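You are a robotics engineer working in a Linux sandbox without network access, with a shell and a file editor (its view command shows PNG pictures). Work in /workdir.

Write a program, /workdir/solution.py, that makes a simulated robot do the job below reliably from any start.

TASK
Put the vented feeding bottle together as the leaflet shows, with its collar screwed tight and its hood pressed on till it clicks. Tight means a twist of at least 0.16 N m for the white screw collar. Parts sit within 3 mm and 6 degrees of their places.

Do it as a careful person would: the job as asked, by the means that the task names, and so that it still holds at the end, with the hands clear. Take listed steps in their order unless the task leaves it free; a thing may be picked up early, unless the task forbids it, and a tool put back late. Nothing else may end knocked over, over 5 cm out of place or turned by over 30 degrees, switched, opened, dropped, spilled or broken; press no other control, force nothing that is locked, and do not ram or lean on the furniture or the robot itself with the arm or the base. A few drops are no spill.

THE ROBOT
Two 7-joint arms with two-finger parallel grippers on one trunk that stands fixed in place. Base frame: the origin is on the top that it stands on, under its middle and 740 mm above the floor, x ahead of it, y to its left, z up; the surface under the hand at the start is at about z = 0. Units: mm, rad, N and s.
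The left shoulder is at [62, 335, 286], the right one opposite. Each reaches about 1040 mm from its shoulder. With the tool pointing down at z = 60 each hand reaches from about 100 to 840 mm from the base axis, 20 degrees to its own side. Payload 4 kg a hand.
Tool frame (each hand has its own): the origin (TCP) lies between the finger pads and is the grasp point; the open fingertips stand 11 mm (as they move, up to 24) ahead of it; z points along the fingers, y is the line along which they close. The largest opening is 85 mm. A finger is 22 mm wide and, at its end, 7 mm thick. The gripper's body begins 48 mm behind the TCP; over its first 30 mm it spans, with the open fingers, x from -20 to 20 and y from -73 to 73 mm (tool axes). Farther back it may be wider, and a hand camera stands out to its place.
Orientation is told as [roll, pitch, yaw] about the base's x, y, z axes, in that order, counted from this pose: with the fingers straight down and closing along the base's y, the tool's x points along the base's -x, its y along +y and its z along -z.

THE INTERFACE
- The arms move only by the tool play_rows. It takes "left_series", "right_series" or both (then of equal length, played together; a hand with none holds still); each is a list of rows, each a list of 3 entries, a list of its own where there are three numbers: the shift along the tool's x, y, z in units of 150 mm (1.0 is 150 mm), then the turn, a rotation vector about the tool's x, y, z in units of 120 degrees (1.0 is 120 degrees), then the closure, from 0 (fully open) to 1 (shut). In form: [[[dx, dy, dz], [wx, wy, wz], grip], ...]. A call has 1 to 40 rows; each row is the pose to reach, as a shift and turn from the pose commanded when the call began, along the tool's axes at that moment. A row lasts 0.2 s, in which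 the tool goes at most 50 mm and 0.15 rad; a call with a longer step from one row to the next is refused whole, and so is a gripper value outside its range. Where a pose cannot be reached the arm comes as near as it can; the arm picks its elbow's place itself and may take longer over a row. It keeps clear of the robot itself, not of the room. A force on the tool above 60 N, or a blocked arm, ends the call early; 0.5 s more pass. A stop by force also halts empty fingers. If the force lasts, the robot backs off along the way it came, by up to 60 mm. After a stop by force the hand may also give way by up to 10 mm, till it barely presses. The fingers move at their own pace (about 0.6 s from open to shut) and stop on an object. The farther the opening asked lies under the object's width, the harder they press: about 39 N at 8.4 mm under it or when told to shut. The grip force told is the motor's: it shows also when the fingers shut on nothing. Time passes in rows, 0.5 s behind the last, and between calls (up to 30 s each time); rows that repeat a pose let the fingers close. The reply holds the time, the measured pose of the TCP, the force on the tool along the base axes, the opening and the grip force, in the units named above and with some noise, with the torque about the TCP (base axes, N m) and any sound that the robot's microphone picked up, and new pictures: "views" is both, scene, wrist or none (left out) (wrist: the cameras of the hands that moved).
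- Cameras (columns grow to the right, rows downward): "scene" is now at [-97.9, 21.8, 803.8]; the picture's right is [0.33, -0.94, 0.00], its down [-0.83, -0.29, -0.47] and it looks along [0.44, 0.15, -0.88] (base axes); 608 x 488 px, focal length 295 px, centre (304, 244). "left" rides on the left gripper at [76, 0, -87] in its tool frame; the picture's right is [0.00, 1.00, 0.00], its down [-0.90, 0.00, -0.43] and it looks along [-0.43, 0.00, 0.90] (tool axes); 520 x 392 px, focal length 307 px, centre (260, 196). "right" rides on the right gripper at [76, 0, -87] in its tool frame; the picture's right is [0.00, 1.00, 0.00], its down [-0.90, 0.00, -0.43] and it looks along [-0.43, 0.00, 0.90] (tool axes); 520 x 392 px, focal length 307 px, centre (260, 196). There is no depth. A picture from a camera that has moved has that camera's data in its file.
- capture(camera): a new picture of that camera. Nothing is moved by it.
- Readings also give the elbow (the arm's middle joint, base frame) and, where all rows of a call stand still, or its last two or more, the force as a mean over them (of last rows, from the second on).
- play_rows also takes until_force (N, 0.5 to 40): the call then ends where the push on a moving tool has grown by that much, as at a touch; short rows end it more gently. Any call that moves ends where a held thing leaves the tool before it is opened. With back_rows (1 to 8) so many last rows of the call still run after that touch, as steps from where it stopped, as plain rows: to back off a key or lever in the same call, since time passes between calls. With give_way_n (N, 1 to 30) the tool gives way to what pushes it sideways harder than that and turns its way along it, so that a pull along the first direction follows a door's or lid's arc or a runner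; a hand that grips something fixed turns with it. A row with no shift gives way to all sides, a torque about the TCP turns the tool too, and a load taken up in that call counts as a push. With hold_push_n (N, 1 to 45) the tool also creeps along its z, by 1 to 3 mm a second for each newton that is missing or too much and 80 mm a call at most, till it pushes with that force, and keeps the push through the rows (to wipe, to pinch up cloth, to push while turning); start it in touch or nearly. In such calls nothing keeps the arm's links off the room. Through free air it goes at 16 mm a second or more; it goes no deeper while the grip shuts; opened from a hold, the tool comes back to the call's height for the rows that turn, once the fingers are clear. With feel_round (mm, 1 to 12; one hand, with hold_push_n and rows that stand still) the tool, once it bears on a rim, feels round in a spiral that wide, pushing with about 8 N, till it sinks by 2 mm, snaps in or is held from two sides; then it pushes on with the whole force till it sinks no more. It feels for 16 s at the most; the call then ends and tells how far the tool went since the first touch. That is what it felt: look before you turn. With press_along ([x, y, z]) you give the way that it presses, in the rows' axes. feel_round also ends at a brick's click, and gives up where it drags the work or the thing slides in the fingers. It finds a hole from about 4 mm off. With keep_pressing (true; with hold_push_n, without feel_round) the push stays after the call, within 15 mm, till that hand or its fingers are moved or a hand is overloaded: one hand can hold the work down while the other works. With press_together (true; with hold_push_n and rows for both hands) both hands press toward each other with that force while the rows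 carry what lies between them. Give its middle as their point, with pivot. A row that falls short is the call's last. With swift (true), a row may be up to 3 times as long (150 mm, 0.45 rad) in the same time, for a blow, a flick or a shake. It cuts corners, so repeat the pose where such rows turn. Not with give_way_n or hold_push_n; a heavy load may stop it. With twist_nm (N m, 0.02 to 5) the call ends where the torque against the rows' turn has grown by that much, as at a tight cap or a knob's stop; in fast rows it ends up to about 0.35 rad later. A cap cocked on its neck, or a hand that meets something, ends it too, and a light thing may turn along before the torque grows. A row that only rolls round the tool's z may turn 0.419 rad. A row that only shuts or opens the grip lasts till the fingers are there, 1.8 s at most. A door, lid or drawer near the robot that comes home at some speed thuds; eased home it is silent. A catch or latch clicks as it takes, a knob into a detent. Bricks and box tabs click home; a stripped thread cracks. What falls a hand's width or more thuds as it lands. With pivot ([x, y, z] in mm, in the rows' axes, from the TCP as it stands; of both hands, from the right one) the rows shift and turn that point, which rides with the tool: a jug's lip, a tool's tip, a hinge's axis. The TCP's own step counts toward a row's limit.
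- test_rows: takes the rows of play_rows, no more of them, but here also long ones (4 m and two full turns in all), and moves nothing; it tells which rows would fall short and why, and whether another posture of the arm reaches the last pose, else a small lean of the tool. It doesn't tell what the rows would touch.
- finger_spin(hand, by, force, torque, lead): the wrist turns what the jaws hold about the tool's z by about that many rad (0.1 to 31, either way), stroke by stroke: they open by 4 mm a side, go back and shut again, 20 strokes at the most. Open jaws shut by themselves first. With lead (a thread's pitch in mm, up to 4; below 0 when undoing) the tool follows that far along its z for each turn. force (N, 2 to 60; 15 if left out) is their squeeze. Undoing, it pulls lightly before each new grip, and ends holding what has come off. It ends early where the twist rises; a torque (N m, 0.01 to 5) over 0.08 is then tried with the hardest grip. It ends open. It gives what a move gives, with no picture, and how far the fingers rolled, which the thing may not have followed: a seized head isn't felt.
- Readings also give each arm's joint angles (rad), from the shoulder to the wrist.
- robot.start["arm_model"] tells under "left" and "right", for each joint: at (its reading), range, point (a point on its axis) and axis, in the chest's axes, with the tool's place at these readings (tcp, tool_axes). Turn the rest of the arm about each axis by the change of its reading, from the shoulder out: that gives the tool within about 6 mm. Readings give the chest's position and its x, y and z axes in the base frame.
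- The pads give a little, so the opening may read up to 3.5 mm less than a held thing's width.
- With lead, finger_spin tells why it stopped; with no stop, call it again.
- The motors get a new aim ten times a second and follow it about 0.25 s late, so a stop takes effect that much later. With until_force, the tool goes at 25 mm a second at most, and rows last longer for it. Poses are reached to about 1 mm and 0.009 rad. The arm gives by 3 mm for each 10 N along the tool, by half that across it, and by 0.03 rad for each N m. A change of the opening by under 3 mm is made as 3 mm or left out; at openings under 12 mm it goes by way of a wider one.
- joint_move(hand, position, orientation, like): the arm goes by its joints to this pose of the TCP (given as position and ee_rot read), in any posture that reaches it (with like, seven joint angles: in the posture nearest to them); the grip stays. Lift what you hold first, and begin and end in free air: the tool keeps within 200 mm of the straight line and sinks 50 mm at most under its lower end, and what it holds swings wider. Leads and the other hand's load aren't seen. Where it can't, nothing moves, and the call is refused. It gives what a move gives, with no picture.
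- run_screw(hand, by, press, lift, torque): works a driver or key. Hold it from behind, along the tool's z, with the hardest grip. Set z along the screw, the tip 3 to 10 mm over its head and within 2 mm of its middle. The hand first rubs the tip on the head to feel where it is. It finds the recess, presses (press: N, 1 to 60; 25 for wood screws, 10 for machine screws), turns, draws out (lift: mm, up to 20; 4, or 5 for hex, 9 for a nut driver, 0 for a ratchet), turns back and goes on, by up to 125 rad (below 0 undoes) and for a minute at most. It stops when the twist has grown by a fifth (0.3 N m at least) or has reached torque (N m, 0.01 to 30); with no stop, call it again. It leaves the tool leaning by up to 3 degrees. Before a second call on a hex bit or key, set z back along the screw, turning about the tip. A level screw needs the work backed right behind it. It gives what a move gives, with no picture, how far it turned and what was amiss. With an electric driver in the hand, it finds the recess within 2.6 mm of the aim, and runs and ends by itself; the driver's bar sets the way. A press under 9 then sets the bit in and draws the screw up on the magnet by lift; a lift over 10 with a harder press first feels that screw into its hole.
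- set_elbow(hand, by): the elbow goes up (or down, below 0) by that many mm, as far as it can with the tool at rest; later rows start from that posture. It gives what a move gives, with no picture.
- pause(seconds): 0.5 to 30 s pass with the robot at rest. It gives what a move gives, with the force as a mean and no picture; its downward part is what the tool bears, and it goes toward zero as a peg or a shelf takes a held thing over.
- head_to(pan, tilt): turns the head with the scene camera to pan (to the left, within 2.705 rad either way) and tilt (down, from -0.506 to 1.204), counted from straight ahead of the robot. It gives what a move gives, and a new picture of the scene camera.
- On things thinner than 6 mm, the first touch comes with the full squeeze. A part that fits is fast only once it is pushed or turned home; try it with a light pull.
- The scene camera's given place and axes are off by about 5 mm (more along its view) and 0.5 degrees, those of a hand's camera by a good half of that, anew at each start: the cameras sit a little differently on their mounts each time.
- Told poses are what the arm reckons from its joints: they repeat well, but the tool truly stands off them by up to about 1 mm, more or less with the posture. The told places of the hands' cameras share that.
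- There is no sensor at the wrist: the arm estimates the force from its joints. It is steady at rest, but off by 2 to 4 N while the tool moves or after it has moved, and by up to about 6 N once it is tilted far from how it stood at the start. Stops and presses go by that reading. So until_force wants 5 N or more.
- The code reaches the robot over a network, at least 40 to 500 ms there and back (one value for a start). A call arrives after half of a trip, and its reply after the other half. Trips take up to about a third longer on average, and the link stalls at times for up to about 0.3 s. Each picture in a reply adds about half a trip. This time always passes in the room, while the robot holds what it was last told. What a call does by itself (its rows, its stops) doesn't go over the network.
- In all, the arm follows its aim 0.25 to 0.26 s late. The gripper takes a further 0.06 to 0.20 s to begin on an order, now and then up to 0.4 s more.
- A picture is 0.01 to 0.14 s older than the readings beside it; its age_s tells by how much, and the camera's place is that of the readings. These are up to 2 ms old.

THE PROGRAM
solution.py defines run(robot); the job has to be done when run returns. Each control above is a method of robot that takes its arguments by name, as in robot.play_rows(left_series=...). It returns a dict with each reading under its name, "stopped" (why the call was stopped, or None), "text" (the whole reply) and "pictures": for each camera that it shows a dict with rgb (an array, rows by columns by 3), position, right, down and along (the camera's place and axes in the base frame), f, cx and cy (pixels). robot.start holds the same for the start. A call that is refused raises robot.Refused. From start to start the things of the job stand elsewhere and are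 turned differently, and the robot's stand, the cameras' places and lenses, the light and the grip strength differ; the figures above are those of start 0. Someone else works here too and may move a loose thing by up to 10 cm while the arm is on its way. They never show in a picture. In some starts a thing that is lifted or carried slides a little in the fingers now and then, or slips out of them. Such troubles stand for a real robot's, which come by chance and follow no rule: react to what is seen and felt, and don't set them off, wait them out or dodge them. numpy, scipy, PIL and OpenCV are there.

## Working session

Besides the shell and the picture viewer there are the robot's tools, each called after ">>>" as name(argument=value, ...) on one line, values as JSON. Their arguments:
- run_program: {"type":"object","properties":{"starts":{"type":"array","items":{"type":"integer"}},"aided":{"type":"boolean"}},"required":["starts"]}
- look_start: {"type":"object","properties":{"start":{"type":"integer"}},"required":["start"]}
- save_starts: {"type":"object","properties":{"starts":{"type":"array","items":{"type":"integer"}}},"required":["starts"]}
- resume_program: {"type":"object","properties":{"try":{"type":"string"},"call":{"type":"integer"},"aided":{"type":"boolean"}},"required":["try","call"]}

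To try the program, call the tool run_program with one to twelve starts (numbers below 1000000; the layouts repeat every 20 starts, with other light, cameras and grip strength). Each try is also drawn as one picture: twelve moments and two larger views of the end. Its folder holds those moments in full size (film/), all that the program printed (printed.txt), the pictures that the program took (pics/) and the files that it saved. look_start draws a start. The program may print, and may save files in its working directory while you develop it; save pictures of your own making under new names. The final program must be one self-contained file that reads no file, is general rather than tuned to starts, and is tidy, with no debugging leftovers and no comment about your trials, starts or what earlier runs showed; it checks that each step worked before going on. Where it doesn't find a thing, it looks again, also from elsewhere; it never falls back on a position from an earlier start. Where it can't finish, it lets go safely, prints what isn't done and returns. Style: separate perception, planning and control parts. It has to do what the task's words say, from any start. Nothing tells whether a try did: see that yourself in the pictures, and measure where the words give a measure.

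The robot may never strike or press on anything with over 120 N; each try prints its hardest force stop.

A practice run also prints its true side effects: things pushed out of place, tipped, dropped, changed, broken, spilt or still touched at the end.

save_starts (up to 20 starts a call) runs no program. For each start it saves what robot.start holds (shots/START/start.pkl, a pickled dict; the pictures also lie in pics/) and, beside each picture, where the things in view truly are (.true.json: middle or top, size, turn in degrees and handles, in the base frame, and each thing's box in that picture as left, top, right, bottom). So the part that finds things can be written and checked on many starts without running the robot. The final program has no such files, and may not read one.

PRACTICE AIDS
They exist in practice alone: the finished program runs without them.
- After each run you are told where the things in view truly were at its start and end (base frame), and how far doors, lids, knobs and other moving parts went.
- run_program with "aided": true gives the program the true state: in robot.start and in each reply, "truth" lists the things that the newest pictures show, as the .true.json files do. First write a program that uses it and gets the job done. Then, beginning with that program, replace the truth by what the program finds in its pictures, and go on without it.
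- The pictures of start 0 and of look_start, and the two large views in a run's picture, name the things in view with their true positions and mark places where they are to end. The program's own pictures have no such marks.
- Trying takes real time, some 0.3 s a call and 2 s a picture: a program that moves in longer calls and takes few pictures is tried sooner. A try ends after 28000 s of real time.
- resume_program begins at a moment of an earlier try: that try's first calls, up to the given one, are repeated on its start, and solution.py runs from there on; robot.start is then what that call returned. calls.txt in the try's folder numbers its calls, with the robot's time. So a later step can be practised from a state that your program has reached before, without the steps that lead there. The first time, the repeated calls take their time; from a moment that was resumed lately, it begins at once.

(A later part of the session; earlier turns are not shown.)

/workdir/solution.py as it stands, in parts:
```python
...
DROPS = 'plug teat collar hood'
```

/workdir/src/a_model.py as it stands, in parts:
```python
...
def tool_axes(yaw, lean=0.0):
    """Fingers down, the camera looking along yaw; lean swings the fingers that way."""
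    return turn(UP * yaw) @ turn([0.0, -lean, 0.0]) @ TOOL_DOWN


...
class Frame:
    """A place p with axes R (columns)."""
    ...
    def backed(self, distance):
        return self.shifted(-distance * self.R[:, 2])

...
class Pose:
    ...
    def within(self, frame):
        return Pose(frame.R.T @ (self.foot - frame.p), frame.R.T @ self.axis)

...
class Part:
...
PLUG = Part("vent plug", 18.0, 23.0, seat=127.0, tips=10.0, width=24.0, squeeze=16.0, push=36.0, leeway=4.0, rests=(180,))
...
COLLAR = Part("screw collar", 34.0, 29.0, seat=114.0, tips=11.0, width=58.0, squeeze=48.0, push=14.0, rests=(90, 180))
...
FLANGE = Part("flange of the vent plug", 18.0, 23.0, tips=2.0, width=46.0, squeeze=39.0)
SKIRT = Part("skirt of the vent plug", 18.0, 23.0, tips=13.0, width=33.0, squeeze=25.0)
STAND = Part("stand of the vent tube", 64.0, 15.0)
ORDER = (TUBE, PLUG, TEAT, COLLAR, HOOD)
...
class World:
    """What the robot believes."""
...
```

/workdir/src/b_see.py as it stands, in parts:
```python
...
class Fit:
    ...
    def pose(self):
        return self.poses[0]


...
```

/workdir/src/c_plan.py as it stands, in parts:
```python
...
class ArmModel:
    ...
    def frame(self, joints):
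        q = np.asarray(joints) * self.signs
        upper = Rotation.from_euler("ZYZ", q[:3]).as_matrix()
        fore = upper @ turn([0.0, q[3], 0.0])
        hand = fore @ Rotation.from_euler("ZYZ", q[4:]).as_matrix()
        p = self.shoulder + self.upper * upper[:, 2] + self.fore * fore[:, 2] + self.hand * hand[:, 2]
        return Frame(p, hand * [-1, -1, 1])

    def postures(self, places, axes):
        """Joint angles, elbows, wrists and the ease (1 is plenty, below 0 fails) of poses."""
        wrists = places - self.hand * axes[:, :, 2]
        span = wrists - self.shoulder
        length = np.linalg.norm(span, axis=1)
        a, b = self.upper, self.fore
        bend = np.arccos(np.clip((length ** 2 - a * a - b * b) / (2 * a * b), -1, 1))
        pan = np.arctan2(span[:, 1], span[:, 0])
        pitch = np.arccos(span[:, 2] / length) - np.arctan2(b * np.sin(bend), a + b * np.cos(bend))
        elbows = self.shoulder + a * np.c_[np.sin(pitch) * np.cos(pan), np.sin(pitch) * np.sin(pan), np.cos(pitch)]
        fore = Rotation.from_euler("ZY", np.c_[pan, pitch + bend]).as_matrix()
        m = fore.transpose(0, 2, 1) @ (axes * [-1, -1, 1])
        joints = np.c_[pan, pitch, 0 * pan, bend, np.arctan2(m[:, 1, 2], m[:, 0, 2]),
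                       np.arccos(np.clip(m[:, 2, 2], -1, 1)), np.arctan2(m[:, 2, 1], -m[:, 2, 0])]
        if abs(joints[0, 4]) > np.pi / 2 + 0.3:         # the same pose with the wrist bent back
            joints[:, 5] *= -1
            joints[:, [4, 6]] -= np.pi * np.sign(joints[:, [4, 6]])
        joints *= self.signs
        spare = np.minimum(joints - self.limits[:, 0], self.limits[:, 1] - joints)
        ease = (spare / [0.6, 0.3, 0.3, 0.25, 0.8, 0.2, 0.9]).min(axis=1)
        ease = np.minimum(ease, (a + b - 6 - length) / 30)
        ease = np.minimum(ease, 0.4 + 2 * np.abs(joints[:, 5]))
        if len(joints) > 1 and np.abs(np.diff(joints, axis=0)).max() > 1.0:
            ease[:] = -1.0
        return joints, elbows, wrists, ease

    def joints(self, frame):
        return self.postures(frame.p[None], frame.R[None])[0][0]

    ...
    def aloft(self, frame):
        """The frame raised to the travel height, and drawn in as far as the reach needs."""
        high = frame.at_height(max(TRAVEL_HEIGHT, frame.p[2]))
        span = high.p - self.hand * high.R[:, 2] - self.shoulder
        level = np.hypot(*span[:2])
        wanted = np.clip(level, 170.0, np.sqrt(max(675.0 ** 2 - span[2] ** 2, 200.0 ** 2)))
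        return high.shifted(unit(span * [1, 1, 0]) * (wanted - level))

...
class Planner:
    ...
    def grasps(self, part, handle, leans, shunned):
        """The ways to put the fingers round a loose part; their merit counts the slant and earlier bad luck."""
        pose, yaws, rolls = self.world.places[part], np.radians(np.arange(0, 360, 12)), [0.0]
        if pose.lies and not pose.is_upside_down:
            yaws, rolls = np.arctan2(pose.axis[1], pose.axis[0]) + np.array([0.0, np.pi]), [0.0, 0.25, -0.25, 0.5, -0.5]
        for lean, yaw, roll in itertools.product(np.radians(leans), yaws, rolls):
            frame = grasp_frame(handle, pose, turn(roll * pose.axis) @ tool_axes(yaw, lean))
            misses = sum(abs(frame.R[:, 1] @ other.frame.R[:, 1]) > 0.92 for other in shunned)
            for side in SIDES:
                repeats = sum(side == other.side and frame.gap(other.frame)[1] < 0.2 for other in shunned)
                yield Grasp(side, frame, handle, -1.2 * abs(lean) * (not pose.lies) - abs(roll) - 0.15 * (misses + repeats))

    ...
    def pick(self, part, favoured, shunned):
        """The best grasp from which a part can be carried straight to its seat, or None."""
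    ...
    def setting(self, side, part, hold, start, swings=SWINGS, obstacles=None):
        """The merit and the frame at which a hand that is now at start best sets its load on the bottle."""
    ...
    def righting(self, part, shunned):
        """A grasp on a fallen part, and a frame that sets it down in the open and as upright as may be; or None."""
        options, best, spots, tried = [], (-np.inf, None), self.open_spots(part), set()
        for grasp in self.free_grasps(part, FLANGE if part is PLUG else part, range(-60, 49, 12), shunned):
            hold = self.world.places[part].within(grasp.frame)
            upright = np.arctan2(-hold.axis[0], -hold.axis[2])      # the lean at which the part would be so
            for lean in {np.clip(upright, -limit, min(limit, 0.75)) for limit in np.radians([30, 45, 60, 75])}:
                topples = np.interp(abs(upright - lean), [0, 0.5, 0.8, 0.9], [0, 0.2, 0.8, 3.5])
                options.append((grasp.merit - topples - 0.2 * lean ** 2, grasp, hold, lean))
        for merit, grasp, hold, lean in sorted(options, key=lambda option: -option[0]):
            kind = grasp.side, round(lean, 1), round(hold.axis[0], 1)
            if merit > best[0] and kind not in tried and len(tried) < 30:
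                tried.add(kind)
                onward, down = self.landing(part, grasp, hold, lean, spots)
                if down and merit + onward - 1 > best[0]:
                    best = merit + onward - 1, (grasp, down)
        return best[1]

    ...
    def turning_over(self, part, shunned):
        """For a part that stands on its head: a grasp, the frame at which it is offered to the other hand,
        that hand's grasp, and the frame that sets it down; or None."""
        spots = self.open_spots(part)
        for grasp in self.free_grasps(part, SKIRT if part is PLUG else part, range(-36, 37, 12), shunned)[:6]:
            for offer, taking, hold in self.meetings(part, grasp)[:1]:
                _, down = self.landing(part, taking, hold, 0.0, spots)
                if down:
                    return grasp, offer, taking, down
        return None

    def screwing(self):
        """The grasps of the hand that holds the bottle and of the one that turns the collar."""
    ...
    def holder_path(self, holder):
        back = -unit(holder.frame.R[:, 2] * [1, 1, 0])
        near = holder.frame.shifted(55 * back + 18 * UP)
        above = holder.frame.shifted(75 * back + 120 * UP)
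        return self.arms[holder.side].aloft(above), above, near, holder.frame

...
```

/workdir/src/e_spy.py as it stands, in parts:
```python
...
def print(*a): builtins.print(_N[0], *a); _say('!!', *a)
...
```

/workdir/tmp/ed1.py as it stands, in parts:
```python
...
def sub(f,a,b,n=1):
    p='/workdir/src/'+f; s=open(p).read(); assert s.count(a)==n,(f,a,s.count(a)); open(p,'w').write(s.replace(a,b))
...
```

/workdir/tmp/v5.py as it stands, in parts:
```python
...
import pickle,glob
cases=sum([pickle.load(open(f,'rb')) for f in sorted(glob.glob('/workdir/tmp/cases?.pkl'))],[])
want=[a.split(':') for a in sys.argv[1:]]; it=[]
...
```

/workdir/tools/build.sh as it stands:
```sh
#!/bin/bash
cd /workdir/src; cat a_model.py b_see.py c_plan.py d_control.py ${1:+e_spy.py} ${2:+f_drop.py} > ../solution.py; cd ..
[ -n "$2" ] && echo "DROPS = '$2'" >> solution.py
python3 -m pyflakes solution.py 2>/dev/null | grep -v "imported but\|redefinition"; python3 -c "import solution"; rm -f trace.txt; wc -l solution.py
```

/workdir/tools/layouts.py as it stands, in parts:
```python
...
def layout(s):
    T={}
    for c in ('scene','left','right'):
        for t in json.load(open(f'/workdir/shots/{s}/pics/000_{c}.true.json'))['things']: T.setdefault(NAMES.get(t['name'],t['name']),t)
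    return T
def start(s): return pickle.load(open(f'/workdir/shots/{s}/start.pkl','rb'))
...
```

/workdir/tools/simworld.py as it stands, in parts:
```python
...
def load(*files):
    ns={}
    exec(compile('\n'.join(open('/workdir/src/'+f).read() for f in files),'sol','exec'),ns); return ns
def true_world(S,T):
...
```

```bash
cd /workdir; grep -n -i "refused\|no way" runs/032_start4/printed.txt | head; grep -n -i -B3 "refused" runs/032_start4/trace.txt | cut -c1-330 | head -40; cat tmp/p1.py; cat tmp/p3.py
```

```text
11:415 Another attempt is needed: the robot refused joint_move (it found no way there; nothing moved).
12:419 Another attempt is needed: the robot refused joint_move (it found no way there; nothing moved).
13:451 Another attempt is needed: the robot refused joint_move (it found no way there; nothing moved).
14:476 A look is left out: the robot refused joint_move (it found no way there; nothing moved).
159-415   rivals hood [ 219. -127.]/115 0.64 518 [ 220. -127.]/116 0.62 518 [ 213. -133.]/166 0.49 488 [ 215. -133.]/165 0.49 488 [ 215. -132.]/176 0.48 464
160-415 locate hood True 0.96/2.0 err [-0.3  1.5 -2.5] tilt 115.3/116
161-415 righting hood ('left', array([ 210.3, -137.3,   42.2]), array([ 0.1,  0.2, -1. ]), array([ 242.2, -326.1,   42.3]), array([-0.4, -0.7, -0.5]))
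162:415 !! Another attempt is needed: the robot refused joint_move (it found no way there; nothing moved).
--
166-418 locate hood True 0.97/2.0 err [-0.1  1.2 -2. ] tilt 115.4/116
167-419 locate bottle True 0.56/0.6 err [-0.9 -0.5  0. ] tilt 0.0/0
168-419 righting hood ('left', array([ 210.6, -137.6,   42.7]), array([ 0.1,  0.2, -1. ]), array([ 242.2, -326.1,   42.4]), array([-0.4, -0.7, -0.5]))
169:419 !! Another attempt is needed: the robot refused joint_move (it found no way there; nothing moved).
--
171-435 locate hood True 0.94/4.9 err [-0.2  2.7  0.2] tilt 115.9/116
172-451 locate bottle True 0.49/2.7 err [-0.4  1.5  0. ] tilt 0.0/0
173-451 righting hood ('left', array([ 210.6, -136.3,   44.9]), array([ 0.1,  0.2, -1. ]), array([ 242.1, -326.2,   42.4]), array([-0.4, -0.7, -0.5]))
174:451 !! Another attempt is needed: the robot refused joint_move (it found no way there; nothing moved).
--
183-463   feel 7.0 False z 43.5 goal [-0.2  0.2 -0.3]
184-464 measure l hood True 0.70/1.0 err [0.3 1.2 0.3] tilt 116.7/116 [ 3.9 -1.8  0.1] misfit +1.0
185-472   feel 6.0 True z 40.2 seat [  18.4 -447.1 -125.4]
186:476 !! A look is left out: the robot refused joint_move (it found no way there; nothing moved).
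import sys,time; sys.path.insert(0,'tools')
from dev import *
from lib0 import to_rpy
def job(s):
    W=simworld.true_world(S,layout(s)); P=Planner(start(s),W); out=[]; t=time.time(); fav='left'
    vp=[len(P.viewpoints(sd,W.places[k].foot)) for k in (TUBE,BOTTLE,HOOD) for sd in SIDES]
    for part in ORDER:
        g=P.pick(part,fav,[]); pose=W.places.pop(part)
        if g is None: out.append('NONE')
        else:
            d=P.setting(g.side,part,pose.within(g.frame),g.frame)[1]
            r=np.degrees(to_rpy(g.frame.R)); out.append('%s %4d/%3d %.2f %d'%(g.side[0],r[2],-r[1],g.merit,np.degrees(d.gap(g.frame)[1])+.1)); fav=g.side
        W.fitted.append(part)
        if part is COLLAR:
            g=P.screwing(); out.append('NONE' if g is None else '[hold %s %4d %.2f]'%(g[0].side[0],np.degrees(to_rpy(g[0].frame.R))[2],g[1].merit))
    return '%2d '%s+' | '.join(out)+' %.1fs'%(time.time()-t)+str(vp)
from multiprocessing import Pool
for o in Pool(2).imap(job,range(20)): print(o)
P=Planner(start(0),World())
print([[round(P.arms[sd].spheres([f],85)[1],2) for f in P.lookouts(sd)+P.lookouts(sd,True)] for sd in SIDES])
import sys,time; sys.path.insert(0,'tools')
from dev import *
from lib0 import to_rpy
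def job(s):
    rng=np.random.default_rng(s+100*int(sys.argv[1])); W=simworld.true_world(S,layout(s)); W.homes=dict(W.places); P=Planner(start(s),W); out=[]; tm=0
    for part in ORDER:
        home=W.places.pop(part)
        for tilt in (0,)+part.rests:
            if part is TUBE and not tilt: continue
            while True:
                p=home.foot+rng.uniform(0,1.1)*(W.places[BOTTLE].foot-home.foot)+rng.normal(0,45,3); t=np.radians(tilt)
                pose=resting(part,np.cos(t)*UP+np.sin(t)*heading(rng.uniform(0,6.3)),2).shifted(p*[1,1,0])
                if W.has_room(part,pose) and all(np.hypot(*(pose.at(h)-q.foot)[:2])>(part.radius if h else 5)+o.radius for o,q in W.places.items() for h in (0,part.tips,part.height*0.6)) and np.hypot(*p[:2])>78: break
            W.places[part]=pose; t0=time.time(); txt='%s%d:'%(KEY[part][:2],tilt)
            for k in range(4):
                g=P.pick(part,'left',[])
                if g: txt+='P%.1f'%g.merit; break
                if W.places[part].is_upside_down:
                    pl=P.turning_over(part,[])
                    if pl:
                        txt+='T%.1f'%pl[2].merit; W.places[part]=Pose(pl[3].p*[1,1,0]); continue
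                g,path=P.righting(part,[]) or (None,None)
                if not g: txt+='NONE%s'%pose.at(part.tips)[:2].round(); break
                r=W.places[part].within(g.frame).carried_by(path); tl=np.degrees(r.tilt); txt+='R%.0f'%tl
                ax=UP if tl<50 or part is PLUG and tl<80 else -UP if part is PLUG or tl>125 else unit(r.axis*[1,1,0])
                W.places[part]=resting(part,ax,4).shifted(r.at(part.tips)*[1,1,0])
            tm=max(tm,time.time()-t0); out.append(txt); del W.places[part]
        W.fitted.append(part)
    return '%2d '%s+' '.join(out)+' %.0fs'%tm
from multiprocessing import Pool
for o in Pool(2).imap(job,range(20)): print(o,flush=True)
```

```bash
cd /workdir; export OMP_NUM_THREADS=1 OPENBLAS_NUM_THREADS=1; cp -r src src_v4; tools/build.sh spy >/dev/null; python3 tmp/p1.py > tmp/p1_before.txt; python3 - <<'E'
import sys; sys.path.insert(0,'/workdir/tmp'); from ed1 import *
sub('src/a_model.py','SKIRT = Part("skirt of the vent plug", 18.0, 23.0, tips=13.0, width=33.0, squeeze=25.0)\n','')
sub('src/c_plan.py','SKIRT if part is PLUG','FLANGE if part is PLUG')
sub('src/c_plan.py','''        ease = np.minimum(ease, 0.4 + 2 * np.abs(joints[:, 5]))
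''','''        ease = np.minimum(ease, 0.4 + 2 * np.abs(joints[:, 5]))
        ease = np.minimum(ease, (1.42 + self.outward * pan) / 0.2)      # the trunk is in the way further in
''')
E
cat tmp/ed1.py; grep -n SKIRT src/*; tools/build.sh spy; python3 tmp/p1.py > tmp/p1_after.txt; cat tmp/p1_after.txt; diff <(sed 's/ [0-9.]*s\[/[/' tmp/p1_before.txt) <(sed 's/ [0-9.]*s\[/[/' tmp/p1_after.txt)
```

```text
import re
def sub(f,a,b,n=1):
    p='/workdir/src/'+f; s=open(p).read(); assert s.count(a)==n,(f,a,s.count(a)); open(p,'w').write(s.replace(a,b))
def between(f,a,b,new):
    p='/workdir/src/'+f; s=open(p).read(); assert s.count(a)==1,(a,s.count(a)); i=s.index(a); j=s.index(b,i+1); open(p,'w').write(s[:i]+new+s[j:])
src/a_model.py:138:SKIRT = Part("skirt of the vent plug", 18.0, 23.0, tips=13.0, width=33.0, squeeze=25.0)
src/c_plan.py:357:        for grasp in self.free_grasps(part, SKIRT if part is PLUG else part, range(-36, 37, 12), shunned)[:6]:
1965 solution.py
 0 r  -95/-12 0.32 0 | r -131/  0 0.65 0 | r -120/  0 0.59 0 | r -131/  0 0.60 0 | [hold r  119 0.52] | l -156/  0 0.50 0 4.1s[3, 3, 3, 3, 3, 3]
 1 r -131/  0 0.82 0 | r  -72/  0 0.74 0 | r  -36/  0 0.29 0 | r -108/  0 0.27 0 | [hold l -127 0.63] | r -131/  0 0.70 0 4.0s[3, 3, 3, 3, 3, 3]
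 2 r -156/  0 0.70 0 | r  -59/  0 0.64 0 | l  119/  0 0.40 0 | l   59/  0 0.55 0 | [hold l -127 0.42] | l  168/  0 0.43 0 3.3s[3, 3, 3, 3, 3, 3]
 3 r -144/  0 0.73 0 | r -131/  0 0.64 0 | l  119/  0 0.47 0 | l   72/  0 0.66 0 | [hold r  127 0.43] | l -168/ 11 0.45 0 3.5s[3, 3, 3, 3, 3, 3]
 4 r  -84/-12 0.29 0 | r  -95/  0 0.67 0 | r  144/  0 0.34 0 | r -131/  0 0.62 0 | [hold l -127 0.48] | l -156/  0 0.54 0 4.0s[3, 3, 3, 3, 3, 3]
 5 r  144/ 24 -0.04 0 | r  156/ 24 0.06 0 | r  168/ 11 0.10 0 | r -108/  0 0.05 0 | [hold l -142 0.20] | r -156/ 12 0.08 0 4.9s[3, 3, 3, 3, 3, 3]
 6 r  -72/-12 0.38 0 | r -120/  0 0.52 0 | l  119/ 11 0.30 0 | l   59/  0 0.70 0 | [hold r  119 0.55] | l -167/  0 0.72 0 3.3s[3, 3, 3, 3, 3, 3]
 7 l  119/  0 0.93 0 | l  144/  0 0.72 0 | l  180/  0 0.63 0 | r  168/  0 0.68 0 | [hold r   97 0.68] | r -131/  0 0.74 0 2.5s[3, 3, 3, 3, 3, 3]
 8 r -144/  0 0.58 0 | r -131/  0 0.69 0 | l  132/  0 0.38 0 | l   48/  0 0.74 0 | [hold r  119 0.51] | l  180/  0 0.60 0 3.5s[3, 3, 3, 3, 3, 3]
 9 r  -84/-12 0.45 0 | r -120/  0 0.51 0 | r  144/  0 0.32 0 | r -108/  0 0.55 0 | [hold l -120 0.28] | l   59/  0 0.59 0 4.8s[3, 3, 3, 3, 3, 3]
10 r -144/  0 0.61 0 | r  -59/  0 0.75 0 | l  132/  0 0.36 0 | l   48/  0 0.49 0 | [hold l -120 0.50] | l  144/  0 0.67 0 3.7s[3, 3, 3, 3, 3, 3]
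11 r -131/  0 0.67 0 | r -144/  0 0.72 0 | l  144/  0 0.37 0 | l   48/  0 0.57 0 | [hold r  119 0.41] | l  144/  0 0.68 0 4.1s[3, 3, 3, 3, 3, 3]
12 r  -60/-12 0.49 0 | r -144/  0 0.70 0 | l  119/ 11 0.14 0 | l   84/  0 0.67 0 | [hold r  119 0.50] | l -168/ 11 0.50 0 3.8s[3, 3, 3, 3, 3, 3]
13 r -144/  0 0.74 0 | r  -84/  0 0.70 0 | l   72/  0 0.46 0 | l   59/  0 0.73 0 | [hold r  135 0.51] | l -168/ 11 0.51 0 3.4s[3, 3, 3, 3, 3, 3]
14 l  119/ 11 0.54 0 | r -120/  0 0.45 0 | l  132/  0 0.39 0 | l   59/  0 0.72 0 | [hold r  127 0.53] | l  180/  0 0.66 0 4.1s[3, 3, 3, 3, 3, 3]
15 r -131/  0 0.80 0 | r  144/  0 0.66 0 | r -144/  0 0.04 0 | r  168/-12 0.36 0 | [hold r   97 0.66] | r  168/-24 0.28 0 2.8s[3, 3, 3, 3, 3, 3]
16 r  168/ 11 0.45 0 | r -120/  0 0.58 0 | l   84/  0 0.53 0 | l   59/  0 0.77 0 | [hold l -135 0.59] | l  180/  0 0.59 0 3.2s[3, 3, 3, 3, 3, 3]
17 r -144/  0 0.81 0 | r  144/  0 0.74 0 | r -144/  0 0.72 0 | r  180/-12 0.31 0 | [hold r   97 0.69] | r  180/-23 0.23 0 2.5s[3, 3, 3, 3, 3, 3]
18 l  156/  0 0.89 0 | l  156/  0 0.78 0 | r -167/  0 0.61 0 | r  168/  0 0.88 0 | [hold r   97 0.68] | r  -95/  0 0.70 0 2.3s[3, 3, 3, 3, 3, 3]
19 l  180/ 11 0.50 0 | r -131/  0 0.57 0 | r  -48/  0 0.60 0 | r -131/  0 0.66 0 | [hold r  112 0.53] | l -167/  0 0.63 0 3.7s[3, 3, 3, 3, 3, 3]
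[[1.03, 1.35, 1.09, 2.04, 0.54, 2.11, 0.68], [1.03, 1.35, 1.09, 2.04, 0.54, 2.11, 0.68]]Traceback (most recent call last):
  File "<stdin>", line 2, in <module>
  File "/workdir/tmp/ed1.py", line 3, in sub
    p='/workdir/src/'+f; s=open(p).read(); assert s.count(a)==n,(f,a,s.count(a)); open(p,'w').write(s.replace(a,b))
                           ~~~~^^^
FileNotFoundError: [Errno 2] No such file or directory: '/workdir/src/src/a_model.py'
```

```bash
cd /workdir; export OMP_NUM_THREADS=1 OPENBLAS_NUM_THREADS=1; python3 - <<'E'
import sys; sys.path.insert(0,'/workdir/tmp'); from ed1 import *
sub('a_model.py','SKIRT = Part("skirt of the vent plug", 18.0, 23.0, tips=13.0, width=33.0, squeeze=25.0)\n','')
sub('c_plan.py','SKIRT if part is PLUG','FLANGE if part is PLUG')
sub('c_plan.py','''        ease = np.minimum(ease, 0.4 + 2 * np.abs(joints[:, 5]))
''','''        ease = np.minimum(ease, 0.4 + 2 * np.abs(joints[:, 5]))
        ease = np.minimum(ease, (1.42 + self.outward * pan) / 0.2)      # the trunk is in the way further in
''')
E
grep -n SKIRT src/*; tools/build.sh spy; python3 tmp/p1.py > tmp/p1_after.txt; diff <(sed 's/ [0-9.]*s\[/[/' tmp/p1_before.txt) <(sed 's/ [0-9.]*s\[/[/' tmp/p1_after.txt); python3 tmp/p3.py 0
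```

```text
1965 solution.py
1,15c1,15
<  0 r  -95/-12 0.32 0 | r -131/  0 0.65 0 | r -120/  0 0.59 0 | r -131/  0 0.60 0 | [hold r  119 0.52] | l -156/  0 0.50 0[3, 3, 3, 3, 3, 3]
<  1 r -131/  0 0.82 0 | r  -72/  0 0.74 0 | r  -36/  0 0.29 0 | r -108/  0 0.27 0 | [hold l -127 0.63] | r -131/  0 0.70 0[3, 3, 3, 3, 3, 3]
<  2 r -156/  0 0.70 0 | r  -59/  0 0.64 0 | l  119/  0 0.40 0 | l   59/  0 0.55 0 | [hold l -127 0.42] | l  168/  0 0.43 0[3, 3, 3, 3, 3, 3]
<  3 r -144/  0 0.73 0 | r -131/  0 0.64 0 | l  119/  0 0.47 0 | l   72/  0 0.66 0 | [hold r  127 0.43] | l -168/ 11 0.45 0[3, 3, 3, 3, 3, 3]
<  4 r  -84/-12 0.29 0 | r  -95/  0 0.67 0 | r  144/  0 0.34 0 | r -131/  0 0.62 0 | [hold l -127 0.48] | l -156/  0 0.54 0[3, 3, 3, 3, 3, 3]
<  5 r  144/ 24 -0.04 0 | r  156/ 24 0.06 0 | r  168/ 11 0.10 0 | r -108/  0 0.05 0 | [hold l -142 0.20] | r -156/ 12 0.08 0[3, 3, 3, 3, 3, 3]
<  6 r  -72/-12 0.38 0 | r -120/  0 0.52 0 | l  119/ 11 0.30 0 | l   59/  0 0.70 0 | [hold r  119 0.55] | l -167/  0 0.72 0[3, 3, 3, 3, 3, 3]
<  7 l  119/  0 0.93 0 | l  144/  0 0.72 0 | l  180/  0 0.63 0 | r  168/  0 0.68 0 | [hold r   97 0.68] | r -131/  0 0.74 0[3, 3, 3, 3, 3, 3]
<  8 r -144/  0 0.58 0 | r -131/  0 0.69 0 | l  132/  0 0.38 0 | l   48/  0 0.74 0 | [hold r  119 0.51] | l  180/  0 0.60 0[3, 3, 3, 3, 3, 3]
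<  9 r  -84/-12 0.45 0 | r -120/  0 0.51 0 | r  144/  0 0.32 0 | r -108/  0 0.55 0 | [hold l -120 0.28] | l   59/  0 0.59 0[3, 3, 3, 3, 3, 3]
< 10 r -144/  0 0.61 0 | r  -59/  0 0.75 0 | l  132/  0 0.36 0 | l   48/  0 0.49 0 | [hold l -120 0.50] | l  144/  0 0.67 0[3, 3, 3, 3, 3, 3]
< 11 r -131/  0 0.67 0 | r -144/  0 0.72 0 | l  144/  0 0.37 0 | l   48/  0 0.57 0 | [hold r  119 0.41] | l  144/  0 0.68 0[3, 3, 3, 3, 3, 3]
< 12 r  -60/-12 0.49 0 | r -144/  0 0.70 0 | l  119/ 11 0.14 0 | l   84/  0 0.67 0 | [hold r  119 0.50] | l -168/ 11 0.50 0[3, 3, 3, 3, 3, 3]
< 13 r -144/  0 0.74 0 | r  -84/  0 0.70 0 | l   72/  0 0.46 0 | l   59/  0 0.73 0 | [hold r  135 0.51] | l -168/ 11 0.51 0[3, 3, 3, 3, 3, 3]
< 14 l  119/ 11 0.54 0 | r -120/  0 0.45 0 | l  132/  0 0.39 0 | l   59/  0 0.72 0 | [hold r  127 0.53] | l  180/  0 0.66 0[3, 3, 3, 3, 3, 3]
---
>  0 l  168/ 11 0.24 0 | r  -60/-12 0.10 0 | r -108/  0 0.39 0 | l -156/  0 0.52 0 | [hold r  119 0.52] | l -168/ 11 0.52 0[3, 3, 3, 3, 3, 3]
>  1 r -131/  0 0.82 0 | r  -72/  0 0.74 0 | r  -36/  0 0.29 0 | r -108/  0 0.27 0 | [hold l -127 0.63] | r  180/ 11 0.37 0[3, 3, 3, 3, 3, 3]
>  2 l  144/ 12 0.45 0 | r -131/  0 0.26 0 | l  144/ 12 -0.13 0 | l   48/-11 0.31 0 | [hold l -127 0.41] | l -168/ 11 0.22 0[3, 3, 3, 3, 3, 3]
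>  3 l  144/ 12 0.49 0 | r -131/  0 0.21 0 | l  119/  0 0.10 0 | l -156/ 12 0.47 0 | [hold r  127 0.42] | l -156/ 24 0.22 0[3, 3, 3, 3, 3, 3]
>  4 l -167/ 23 0.26 0 | r  -47/-12 0.19 0 | l  108/ 11 0.28 0 | l   48/  0 0.60 0 | [hold r  119 0.46] | l -144/  0 0.52 0[3, 3, 3, 3, 3, 3]
>  5 r  144/ 24 -0.09 0 | r  -36/-23 -0.13 0 | l  144/ 12 -0.13 0 | l  119/ 11 -0.02 0 | [hold r  142 -0.31] | l  168/ 11 0.06 0[3, 3, 3, 3, 3, 3]
>  6 r  156/ 11 0.26 0 | r -131/ 11 -0.22 0 | l  119/ 11 0.30 0 | l   59/  0 0.70 0 | [hold r  119 0.55] | l -168/ 11 0.55 0[3, 3, 3, 3, 3, 3]
>  7 l  119/  0 0.88 0 | l  144/  0 0.72 0 | l  180/  0 0.63 0 | r  168/  0 0.68 0 | [hold r   97 0.68] | r -131/  0 0.74 0[3, 3, 3, 3, 3, 3]
>  8 l  144/ 12 0.45 0 | r -131/  0 0.22 0 | l  132/  0 0.38 0 | l -144/  0 0.62 0 | [hold r  119 0.51] | l -168/ 11 0.40 0[3, 3, 3, 3, 3, 3]
>  9 r  -60/-12 0.30 0 | r -120/  0 -0.03 0 | r  -36/  0 0.16 0 | l   59/  0 0.49 0 | [hold r  112 0.25] | l  180/  0 0.61 0[3, 3, 3, 3, 3, 3]
> 10 r  168/ 11 0.38 0 | r  -59/  0 0.53 0 | l  132/  0 0.30 0 | l   36/  0 0.44 0 | [hold l -120 0.50] | l -156/  0 0.38 0[3, 3, 3, 3, 3, 3]
> 11 l  156/ 11 0.57 0 | r  -84/  0 0.30 0 | l  144/  0 0.37 0 | l   48/  0 0.57 0 | [hold r  119 0.41] | l  144/  0 0.57 0[3, 3, 3, 3, 3, 3]
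> 12 l  180/ 11 0.44 0 | r  -60/-12 0.27 0 | l  132/ 11 -0.31 0 | l -156/ 12 0.42 0 | [hold r  119 0.50] | l -156/ 24 0.25 0[3, 3, 3, 3, 3, 3]
> 13 l  156/ 11 0.60 0 | r  -84/  0 0.37 0 | l   72/  0 0.26 0 | l   48/-11 0.49 0 | [hold r  135 0.45] | l -168/ 11 0.31 0[3, 3, 3, 3, 3, 3]
> 14 l  119/ 11 0.54 0 | l  132/ 11 0.17 0 | l  132/  0 0.50 0 | l   72/  0 0.64 0 | [hold r  127 0.53] | l -168/ 11 0.48 0[3, 3, 3, 3, 3, 3]
17c17
< 16 r  168/ 11 0.45 0 | r -120/  0 0.58 0 | l   84/  0 0.53 0 | l   59/  0 0.77 0 | [hold l -135 0.59] | l  180/  0 0.59 0[3, 3, 3, 3, 3, 3]
---
> 16 r  156/ 24 0.23 0 | r  -47/-12 0.21 0 | l  119/  0 0.45 0 | l   72/  0 0.59 0 | [hold r  127 0.59] | l -168/ 11 0.40 0[3, 3, 3, 3, 3, 3]
19,20c19,20
< 18 l  156/  0 0.89 0 | l  156/  0 0.78 0 | r -167/  0 0.61 0 | r  168/  0 0.88 0 | [hold r   97 0.68] | r  -95/  0 0.70 0[3, 3, 3, 3, 3, 3]
< 19 l  180/ 11 0.50 0 | r -131/  0 0.57 0 | r  -48/  0 0.60 0 | r -131/  0 0.66 0 | [hold r  112 0.53] | l -167/  0 0.63 0[3, 3, 3, 3, 3, 3]
---
> 18 l  156/  0 0.66 0 | l  156/  0 0.76 0 | r -167/  0 0.61 0 | r  168/  0 0.88 0 | [hold r   97 0.68] | r  -95/  0 0.70 0[3, 3, 3, 3, 3, 3]
> 19 l  180/ 11 0.50 0 | r -131/  0 0.26 0 | r  -48/  0 0.55 0 | r -131/  0 0.61 0 | [hold r  112 0.53] | l  180/  0 0.52 0[3, 3, 3, 3, 3, 3]
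 0 tu85:P-2.4 pl0:P0.4 pl180:T0.7P0.6 te0:P0.5 te118:R46P0.4 co0:P-0.5 co90:R30P0.4 co180:T0.8P0.4 ho0:P0.0 ho98:NONE[181. 100.] ho180:T0.8P0.4 2s
 1 tu85:P-3.9 pl0:P-0.2 pl180:T0.8P0.8 te0:P-3.1 te118:R112R33P0.4 co0:P0.3 co90:R35P0.7 co180:T0.8P0.8 ho0:P-0.4 ho98:R38P0.8 ho180:T0.8P0.8 2s
 2 tu85:P-5.2 pl0:P0.2 pl180:T0.7P0.3 te0:P-0.8 te118:NONE[147. -42.] co0:P-0.8 co90:R12P0.1 co180:T0.7P0.3 ho0:P-0.2 ho98:R43P0.1 ho180:T0.7P0.3 2s
 3 tu85:P-2.8 pl0:P-2.4 pl180:T0.7P0.2 te0:P0.4 te118:R37P0.0 co0:P0.2 co90:R23P0.3 co180:T0.7P0.1 ho0:P0.2 ho98:R20P0.1 ho180:T0.7P0.1 2s
 4 tu85:NONE[216. 190.] pl0:P-0.4 pl180:T0.7P0.1 te0:P-4.1 te118:R100R35P0.4 co0:P0.6 co90:R35P0.2 co180:T0.7P0.6 ho0:P0.6 ho98:R31P0.5 ho180:T0.7P0.3 3s
 5 tu85:NONE[ 79. 143.] pl0:P-1.1 pl180:NONE[ 59. 124.] te0:P-1.3 te118:R22P-0.9 co0:P0.1 co90:R45P-0.4 co180:T0.7P-0.1 ho0:P-0.3 ho98:R43P-0.8 ho180:NONE[72. 81.] 2s
 6 tu85:P-1.3 pl0:P0.2 pl180:T0.7P0.7 te0:P-1.0 te118:R100R24P0.4 co0:P-0.3 co90:R23P0.5 co180:T0.8P0.5 ho0:P0.6 ho98:R20P0.5 ho180:T0.8P0.5 2s
 7 tu85:P-6.0 pl0:P-0.6 pl180:T0.8P0.7 te0:P0.6 te118:R46P0.7 co0:P0.2 co90:R23P0.7 co180:T0.8P0.7 ho0:P0.5 ho98:R29P0.6 ho180:T0.8P0.7 2s
 8 tu85:R25P0.6 pl0:P-0.2 pl180:T0.7P0.2 te0:P-0.1 te118:R124R35P0.4 co0:P-3.1 co90:R23P0.2 co180:T0.7P0.4 ho0:P-0.1 ho98:R43P0.4 ho180:T0.7P0.4 2s
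 9 tu85:NONE[288.  86.] pl0:P-2.9 pl180:T0.7P0.6 te0:P-0.2 te118:R124R23P0.4 co0:P0.4 co90:R35P0.1 co180:T0.8P0.7 ho0:P0.6 ho98:R38P0.5 ho180:T0.8P0.5 2s
10 tu85:P-2.8 pl0:P0.4 pl180:T0.7P0.7 te0:P0.5 te118:NONE[189. -28.] co0:P0.5 co90:R35P0.8 co180:T0.7P0.4 ho0:P0.6 ho98:R38P0.8 ho180:T0.7P0.2 2s
11 tu85:R28P0.1 pl0:P0.0 pl180:T0.7P0.2 te0:P-0.6 te118:NONE[273.  76.] co0:P0.5 co90:R47P0.2 co180:T0.7P0.5 ho0:P0.4 ho98:R41P0.2 ho180:T0.7P0.6 2s
12 tu85:P-2.3 pl0:P0.3 pl180:T0.7P0.6 te0:P0.6 te118:R37P0.2 co0:P0.6 co90:R23P0.5 co180:T0.8P0.6 ho0:P0.5 ho98:R43P0.5 ho180:T0.7P0.6 2s
13 tu85:R0P0.4 pl0:P0.0 pl180:T0.7P0.4 te0:P0.0 te118:R37P0.3 co0:P0.5 co90:R24P0.1 co180:NONE[109.  11.] ho0:P0.5 ho98:R32P0.1 ho180:T0.7P0.1 2s
14 tu85:P-3.9 pl0:P-0.4 pl180:T0.7P0.5 te0:P0.3 te118:R112R35P0.5 co0:P-3.0 co90:R21P0.2 co180:T0.7P0.6 ho0:P0.6 ho98:R116R35P0.6 ho180:T0.8P-0.0 2s
15 tu85:NONE[551. -18.] pl0:P0.7 pl180:T0.7P0.7 te0:P0.5 te118:R43P-0.1 co0:P-1.4 co90:R33P0.7 co180:R150R138T0.8P0.6 ho0:P0.2 ho98:R20P0.2 ho180:R138T0.8P0.6 6s
16 tu85:P-1.7 pl0:P-0.0 pl180:T0.8P0.7 te0:P0.6 te118:R34P0.7 co0:P0.7 co90:R84R23P0.7 co180:T0.8P0.8 ho0:P0.2 ho98:R26P0.8 ho180:T0.7P0.5 2s
17 tu85:P-0.4 pl0:P0.8 pl180:T0.7P0.8 te0:P0.6 te118:R46P0.4 co0:P0.4 co90:R23P0.4 co180:T0.8P0.4 ho0:P-0.0 ho98:R38P0.1 ho180:T0.8P0.4 3s
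18 tu85:P-3.4 pl0:P-0.2 pl180:T0.8P0.7 te0:P0.6 te118:R100R21P0.4 co0:P0.4 co90:R42P0.7 co180:T0.8P0.4 ho0:P0.1 ho98:R19P0.7 ho180:T0.8P0.4 2s
19 tu85:P-1.8 pl0:P-3.4 pl180:T0.8P0.7 te0:P0.4 te118:R46P0.5 co0:P0.4 co90:R18P0.6 co180:T0.8P0.7 ho0:P0.3 ho98:R26P0.6 ho180:T0.8P0.6 2s
```

```bash
cd /workdir; export OMP_NUM_THREADS=1 OPENBLAS_NUM_THREADS=1; cat src/e_spy.py | head -70; python3 - <<'E'
import pickle,glob,numpy as np
L=pickle.load(open('runs/032_start4/log.pkl','rb'))
print(type(L),len(L)); print(type(L[0])); 
x=L[5]
print(x.keys() if isinstance(x,dict) else [type(y) for y in x])
E
grep -n "joint_move" runs/032_start4/calls.txt | sed -n '1,400p' | awk -F: '$1>405 && $1<480' | cut -c1-260
```

```text
# ---------------------------------------------------------------- development spy
import pickle, builtins, traceback, sys, time
np.set_printoptions(precision=1, suppress=True, linewidth=190)
_trace = open('trace.txt', 'w', buffering=1)
_KEY = {"bottle": "bottle", "vent tube": "tube", "vent plug": "plug", "teat": "teat", "screw collar": "collar", "hood": "hood"}
_T, _LOG, _J, _N = {}, [], [], [0]
def _say(*a): builtins.print('%3d' % _N[0], *a, file=_trace)
def print(*a): builtins.print(_N[0], *a); _say('!!', *a)
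def _true(part):
    t = _T.get(_KEY[part.name])
    return None if t is None else np.array(t["centre"]) - UP * (0.5 if part.height % 2 else 0)
def _err(part, pose):
    t = _true(part)
    return '' if t is None or not pose else 'err %s tilt %.1f/%s' % (pose.at(part.height / 2) - t, np.degrees(pose.tilt), _T[_KEY[part.name]]['tilt'])
def _wrap(cls, name, after):
    f = getattr(cls, name)
    def g(self, *a, **k):
        r = f(self, *a, **k); after(self, r, *a, **k); return r
    setattr(cls, name, g)
def _called(link, reply, control, **k):
    _N[0] += 1
    link.now = {t["name"].split()[-1]: t for t in reply.get("truth", [])}; _T.update(link.now)
    for l in reply["text"].splitlines():
        if 'heard' in l or control == 'finger_spin' and ('rolled' in l or 'strokes' in l or 'stopped' in l) or 'reach' in l: _say('   ', control, l[:150])
_wrap(Link, 'call', _called)
def _looked(hand, view):
    import copy
    _LOG.append(dict(tag=[f.name for f in traceback.extract_stack()[-5:-2]], n=_N[0], part=None, picture=view.picture, side=view.side, opening=view.opening,
                     now=hand.link.now, T=dict(_T), p=view.frame.p, R=view.frame.R, mount=_J[0].eyes.cameras[view.side].mount.copy(), fitted=len(_J[0].world.fitted)))
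_wrap(Hand, 'look', _looked)
_fit, _last = fit, []
def fit(*a, **k):
    r = _fit(*a, **k); _last[:] = [r]; return r
def _sc(): return '%.2f/%.1f%s' % (_last[0].score, _last[0].sights, '' if _last[0].coloured else ' NOCOL') if _last else ''
_wrap(Eyes, 'survey', lambda e, r, v: _say('survey', r, *[p.name[-4:] + _err(p, q)[3:].split('tilt')[0] for p, q in e.world.places.items() if p is not STAND]))
def _outs(e, r, thing, fits):
    _last[:] = [r] if r else []
    fits = sorted([f for f in fits if f.coloured and e.world.has_room(thing, f.pose)], key=lambda f: -f.weight)
    if not r or len(fits) > 1 and r.weight < 1.3 * fits[1].weight and (thing is not BOTTLE or np.linalg.norm(fits[1].pose.foot - r.pose.foot) > 20):
        _say('  rivals', thing.name, *['%s/%.0f %.2f %.0f' % (f.pose.at(thing.tips)[:2].round(), np.degrees(f.pose.tilt), f.weight, f.length) for f in fits[:5]])
_wrap(Eyes, 'outstanding', _outs)
_wrap(Eyes, 'locate', lambda e, r, thing, *a: _say('locate', thing.name, r, _sc(), _err(*e.world.members(thing)[0]) if thing in e.world.places else ''))
_wrap(Planner, 'righting', lambda p, r, part, sh: _say('righting', part.name, r and (r[0].side, r[0].frame.p, r[0].frame.R[:, 2], r[1].p, r[1].R[:, 2])))
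_wrap(Planner, 'turning_over', lambda p, r, part, sh: _say('turning_over', part.name, r and (r[0].side, r[0].frame.R[:, 2], r[1].p, r[1].R[:, 0], r[2].merit, r[3].p)))
_wrap(Eyes, 'measure', lambda e, r, thing, v: _say('measure', v.side[0], thing.name, r, _sc(), _err(*e.world.members(thing)[0]), e.cameras[v.side].mount[:3], 'misfit %+.1f' % _mis(e.cameras[v.side])))
_m = {}
def _mis(c):
    d = c.misfit - _m.get(id(c), 0); _m[id(c)] = c.misfit; return d
_wrap(Hand, 'take_hold', lambda h, r, part: None if r else _say('take_hold failed', h.opening, h.read('finger_force')))
_wrap(Eyes, 'has_moved', lambda e, r, v: _say('has_moved', r, _sc()))
_wrap(Eyes, 'take_up', lambda e, r, part, v: _say('take_up', part.name, _sc(), v.opening, _J[0].working.read('finger_force'), r and r.pose.at(part.tips), r and r.bias))
_fh = []
_wrap(Eyes, 'fit_held', lambda e, r, part, v, pose, tilting=False: _fh.append(r and np.r_[r.at(part.tips) - pose.at(part.tips), np.degrees(r.axis - pose.axis)[0]]))
_wrap(Eyes, 'follow', lambda e, r, load, v: _say('follow', load.part.name, r, _sc(), *_fh[-2:], _err(load.part, load.pose.carried_by(v.frame)), v.opening, _J[0].working.read('finger_force')))
_wrap(Eyes, 'inspect', lambda e, r, part, v: _say('inspect', part.name, _sc(), r and r.at(part.tips) - e.world.seat_of(part).at(part.tips), _err(part, r)))
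def _felt(hand, r, goal, force=TOUCH):
    w = _J[0].world
    _say('  feel', force, r, 'z %.1f' % hand.frame.p[2], 'seat %s' % (hand.load.pose.carried_by(hand.frame).foot - w.seat_of(hand.load.part).foot) if hand.load else 'goal %s' % (hand.frame.p - goal.p))
_wrap(Hand, 'feel', _felt)
_wrap(Job, '__init__', lambda j, r, robot: _J.append(j))
_run = run
def run(robot):
    try:
        _run(robot)
    finally:
        _say('end t', _J[0].link.readings['t'])
        pickle.dump(_LOG, open("log.pkl", "wb"))
<class 'list'> 137
<class 'dict'>
dict_keys(['tag', 'n', 'part', 'picture', 'side', 'opening', 'now', 'T', 'p', 'R', 'mount', 'fitted'])
412:412 942.3 s joint_move
414:414 953.5 s joint_move
417:417 969.6 s joint_move
420:420 989.2 s joint_move
422:422 992.1 s joint_move
424:424 994.7 s joint_move
426:426 999.1 s joint_move
427:427 1003.3 s joint_move
428:428 1007.5 s joint_move
429:429 1013.5 s joint_move
430:430 1019.4 s joint_move
432:432 1022.4 s joint_move
434:434 1025.1 s joint_move
436:436 1048.8 s joint_move
438:438 1051.7 s joint_move
440:440 1054.3 s joint_move
442:442 1058.7 s joint_move
443:443 1062.9 s joint_move
444:444 1067.1 s joint_move
445:445 1073.1 s joint_move
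446:446 1079.1 s joint_move
448:448 1081.9 s joint_move
450:450 1084.6 s joint_move
453:453 1106.6 s joint_move
456:456 1117.0 s joint_move
469:469 1138.4 s joint_move
470:470 1141.4 s joint_move
477:477 1168.3 s joint_move
479:479 1176.2 s joint_move
```

```bash
cd /workdir; export OMP_NUM_THREADS=1 OPENBLAS_NUM_THREADS=1; python3 - <<'E'
import sys; sys.path.insert(0,'/workdir/tmp'); from ed1 import *
sub('c_plan.py','''        ease = np.minimum(ease, (1.42 + self.outward * pan) / 0.2)      # the trunk is in the way further in
''','')
E
tools/build.sh spy; cat > tmp/p4.py <<'E'
import sys,time; sys.path.insert(0,'tools')
from dev import *
def job(s):
    W=simworld.true_world(S,layout(s)); P=Planner(start(s),W); out=[]; fav='left'
    def pan(side,fr): 
        a=P.arms[side]; return max(-a.outward*a.joints(f)[0]*a.signs[0] for f in fr)
    for part in ORDER:
        g=P.pick(part,fav,[]); pose=W.places.pop(part); a=P.arms[g.side]
        d=P.setting(g.side,part,pose.within(g.frame),g.frame)[1]; far=g.frame.backed(140)
        out.append('%s J%.2f G%.2f D%.2f'%(g.side[0],pan(g.side,[a.aloft(far)]),pan(g.side,[far,g.frame]),pan(g.side,[d]))); fav=g.side
        W.fitted.append(part)
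        if part is COLLAR:
            h,t=P.screwing(); out.append('[%.2f %.2f]'%(pan(h.side,P.holder_path(h)[:1]),pan(t.side,[t.frame])))
    return '%2d '%s+' | '.join(out)
from multiprocessing import Pool
for o in Pool(2).imap(job,range(20)): print(o)
P=Planner(start(4),World()); a=P.arms['left']
for yaw in range(0,360,60):
    print(a.joints(Frame(np.array([196.,-165,360]),tool_axes(np.radians(yaw)))).round(2))
E
python3 tmp/p4.py; grep -l "refused" runs/0[23]*/printed.txt
```

```text
1964 solution.py
 0 r J1.24 G1.25 D1.16 | r J1.25 G1.25 D1.20 | r J0.98 G0.98 D1.20 | r J0.87 G0.87 D1.20 | [0.43 0.83] | l J1.25 G1.25 D0.83
 1 r J0.29 G0.29 D0.69 | r J0.44 G0.44 D0.69 | r J0.95 G0.95 D0.69 | r J1.13 G1.13 D0.69 | [0.26 0.69] | r J1.25 G1.25 D0.69
 2 r J1.26 G1.26 D1.11 | r J1.22 G1.22 D1.11 | l J1.30 G1.30 D1.15 | l J1.25 G1.25 D1.15 | [0.19 1.11] | l J1.31 G1.31 D1.15
 3 r J1.23 G1.23 D1.12 | r J1.22 G1.22 D1.12 | l J1.24 G1.24 D1.11 | l J1.26 G1.26 D1.11 | [0.15 1.11] | l J1.20 G1.25 D0.94
 4 r J1.24 G1.26 D1.15 | r J1.25 G1.25 D1.22 | r J1.05 G1.05 D1.22 | r J0.89 G0.89 D1.22 | [-0.18 1.22] | l J1.19 G1.19 D0.90
 5 r J1.08 G1.17 D1.14 | r J1.05 G1.14 D1.13 | r J0.94 G1.01 D1.27 | r J0.98 G0.98 D1.42 | [-0.03 1.42] | r J0.72 G0.75 D1.31
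 6 r J1.21 G1.24 D1.08 | r J1.29 G1.29 D1.19 | l J1.06 G1.07 D0.94 | l J1.09 G1.09 D0.92 | [0.36 0.92] | l J1.22 G1.22 D0.92
 7 l J1.09 G1.09 D0.78 | l J0.98 G0.98 D0.78 | l J0.75 G0.75 D0.78 | r J0.41 G0.41 D0.64 | [-0.14 0.78] | r J0.32 G0.32 D0.64
 8 r J1.22 G1.22 D1.17 | r J1.21 G1.21 D1.17 | l J1.14 G1.14 D1.01 | l J1.18 G1.18 D1.01 | [0.27 1.01] | l J1.30 G1.30 D1.01
 9 r J1.19 G1.22 D1.10 | r J1.26 G1.26 D1.17 | r J1.01 G1.01 D1.17 | r J0.84 G0.84 D1.17 | [-0.26 1.17] | l J1.17 G1.17 D0.81
10 r J1.28 G1.28 D1.08 | r J1.19 G1.19 D1.08 | l J1.14 G1.14 D1.05 | l J1.13 G1.13 D1.05 | [0.05 1.08] | l J1.22 G1.22 D1.05
11 r J1.18 G1.18 D1.18 | r J1.19 G1.19 D1.18 | l J1.09 G1.09 D1.04 | l J1.07 G1.07 D1.04 | [0.26 1.04] | l J1.17 G1.17 D1.04
12 r J1.08 G1.12 D0.99 | r J1.22 G1.22 D1.14 | l J1.25 G1.26 D1.04 | l J1.28 G1.28 D1.04 | [0.20 1.04] | l J1.20 G1.25 D0.86
13 r J1.15 G1.15 D1.18 | r J1.14 G1.14 D1.18 | l J1.18 G1.18 D1.17 | l J1.20 G1.20 D1.17 | [0.23 1.17] | l J1.15 G1.20 D0.99
14 l J0.51 G0.51 D1.04 | r J1.12 G1.12 D1.21 | l J1.15 G1.15 D1.04 | l J1.15 G1.15 D1.04 | [0.33 1.04] | l J1.26 G1.26 D1.04
15 r J0.63 G0.63 D0.48 | r J0.55 G0.55 D0.48 | r J0.41 G0.41 D0.48 | r J0.51 G0.51 D0.57 | [-0.18 0.71] | r J0.51 G0.51 D0.67
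16 r J1.17 G1.22 D1.00 | r J1.31 G1.31 D1.16 | l J1.17 G1.17 D1.06 | l J1.18 G1.18 D1.06 | [0.11 1.16] | l J1.30 G1.30 D1.06
17 r J0.71 G0.71 D0.46 | r J0.54 G0.54 D0.46 | r J0.36 G0.36 D0.46 | r J0.42 G0.42 D0.52 | [-0.20 0.72] | r J0.39 G0.39 D0.60
18 l J1.19 G1.19 D0.81 | l J1.07 G1.07 D0.81 | r J0.38 G0.38 D0.57 | r J0.39 G0.39 D0.57 | [-0.22 0.81] | r J0.31 G0.31 D0.57
19 l J-0.01 G-0.01 D0.57 | r J1.22 G1.22 D1.13 | r J1.00 G1.00 D1.13 | r J0.82 G0.82 D1.13 | [0.41 0.69] | l J1.17 G1.17 D0.69
[ 1.3   0.49 -0.    1.04  0.    1.61  1.84]
[ 1.3   0.49 -0.    1.04  0.    1.61  0.79]
[ 1.3   0.49 -0.    1.04  0.    1.61 -0.26]
[ 1.3   0.49 -0.    1.04  0.    1.61 -1.3 ]
[ 1.3   0.49 -0.    1.04  0.    1.61 -2.35]
[ 1.3   0.49 -0.    1.04  0.    1.61  2.89]
runs/031_start4/printed.txt
runs/031_start5/printed.txt
runs/032_start2/printed.txt
runs/032_start4/printed.txt
```

```bash
cd /workdir; python3 - <<'E'
import sys; sys.path.insert(0,'/workdir/tmp'); from ed1 import *
sub('c_plan.py','0.15 * (misses + repeats))','0.15 * (misses + repeats ** 3))')
E
tools/build.sh; grep -c "spy\|DROPS\|truth" solution.py
```

```text
1895 solution.py
0
```

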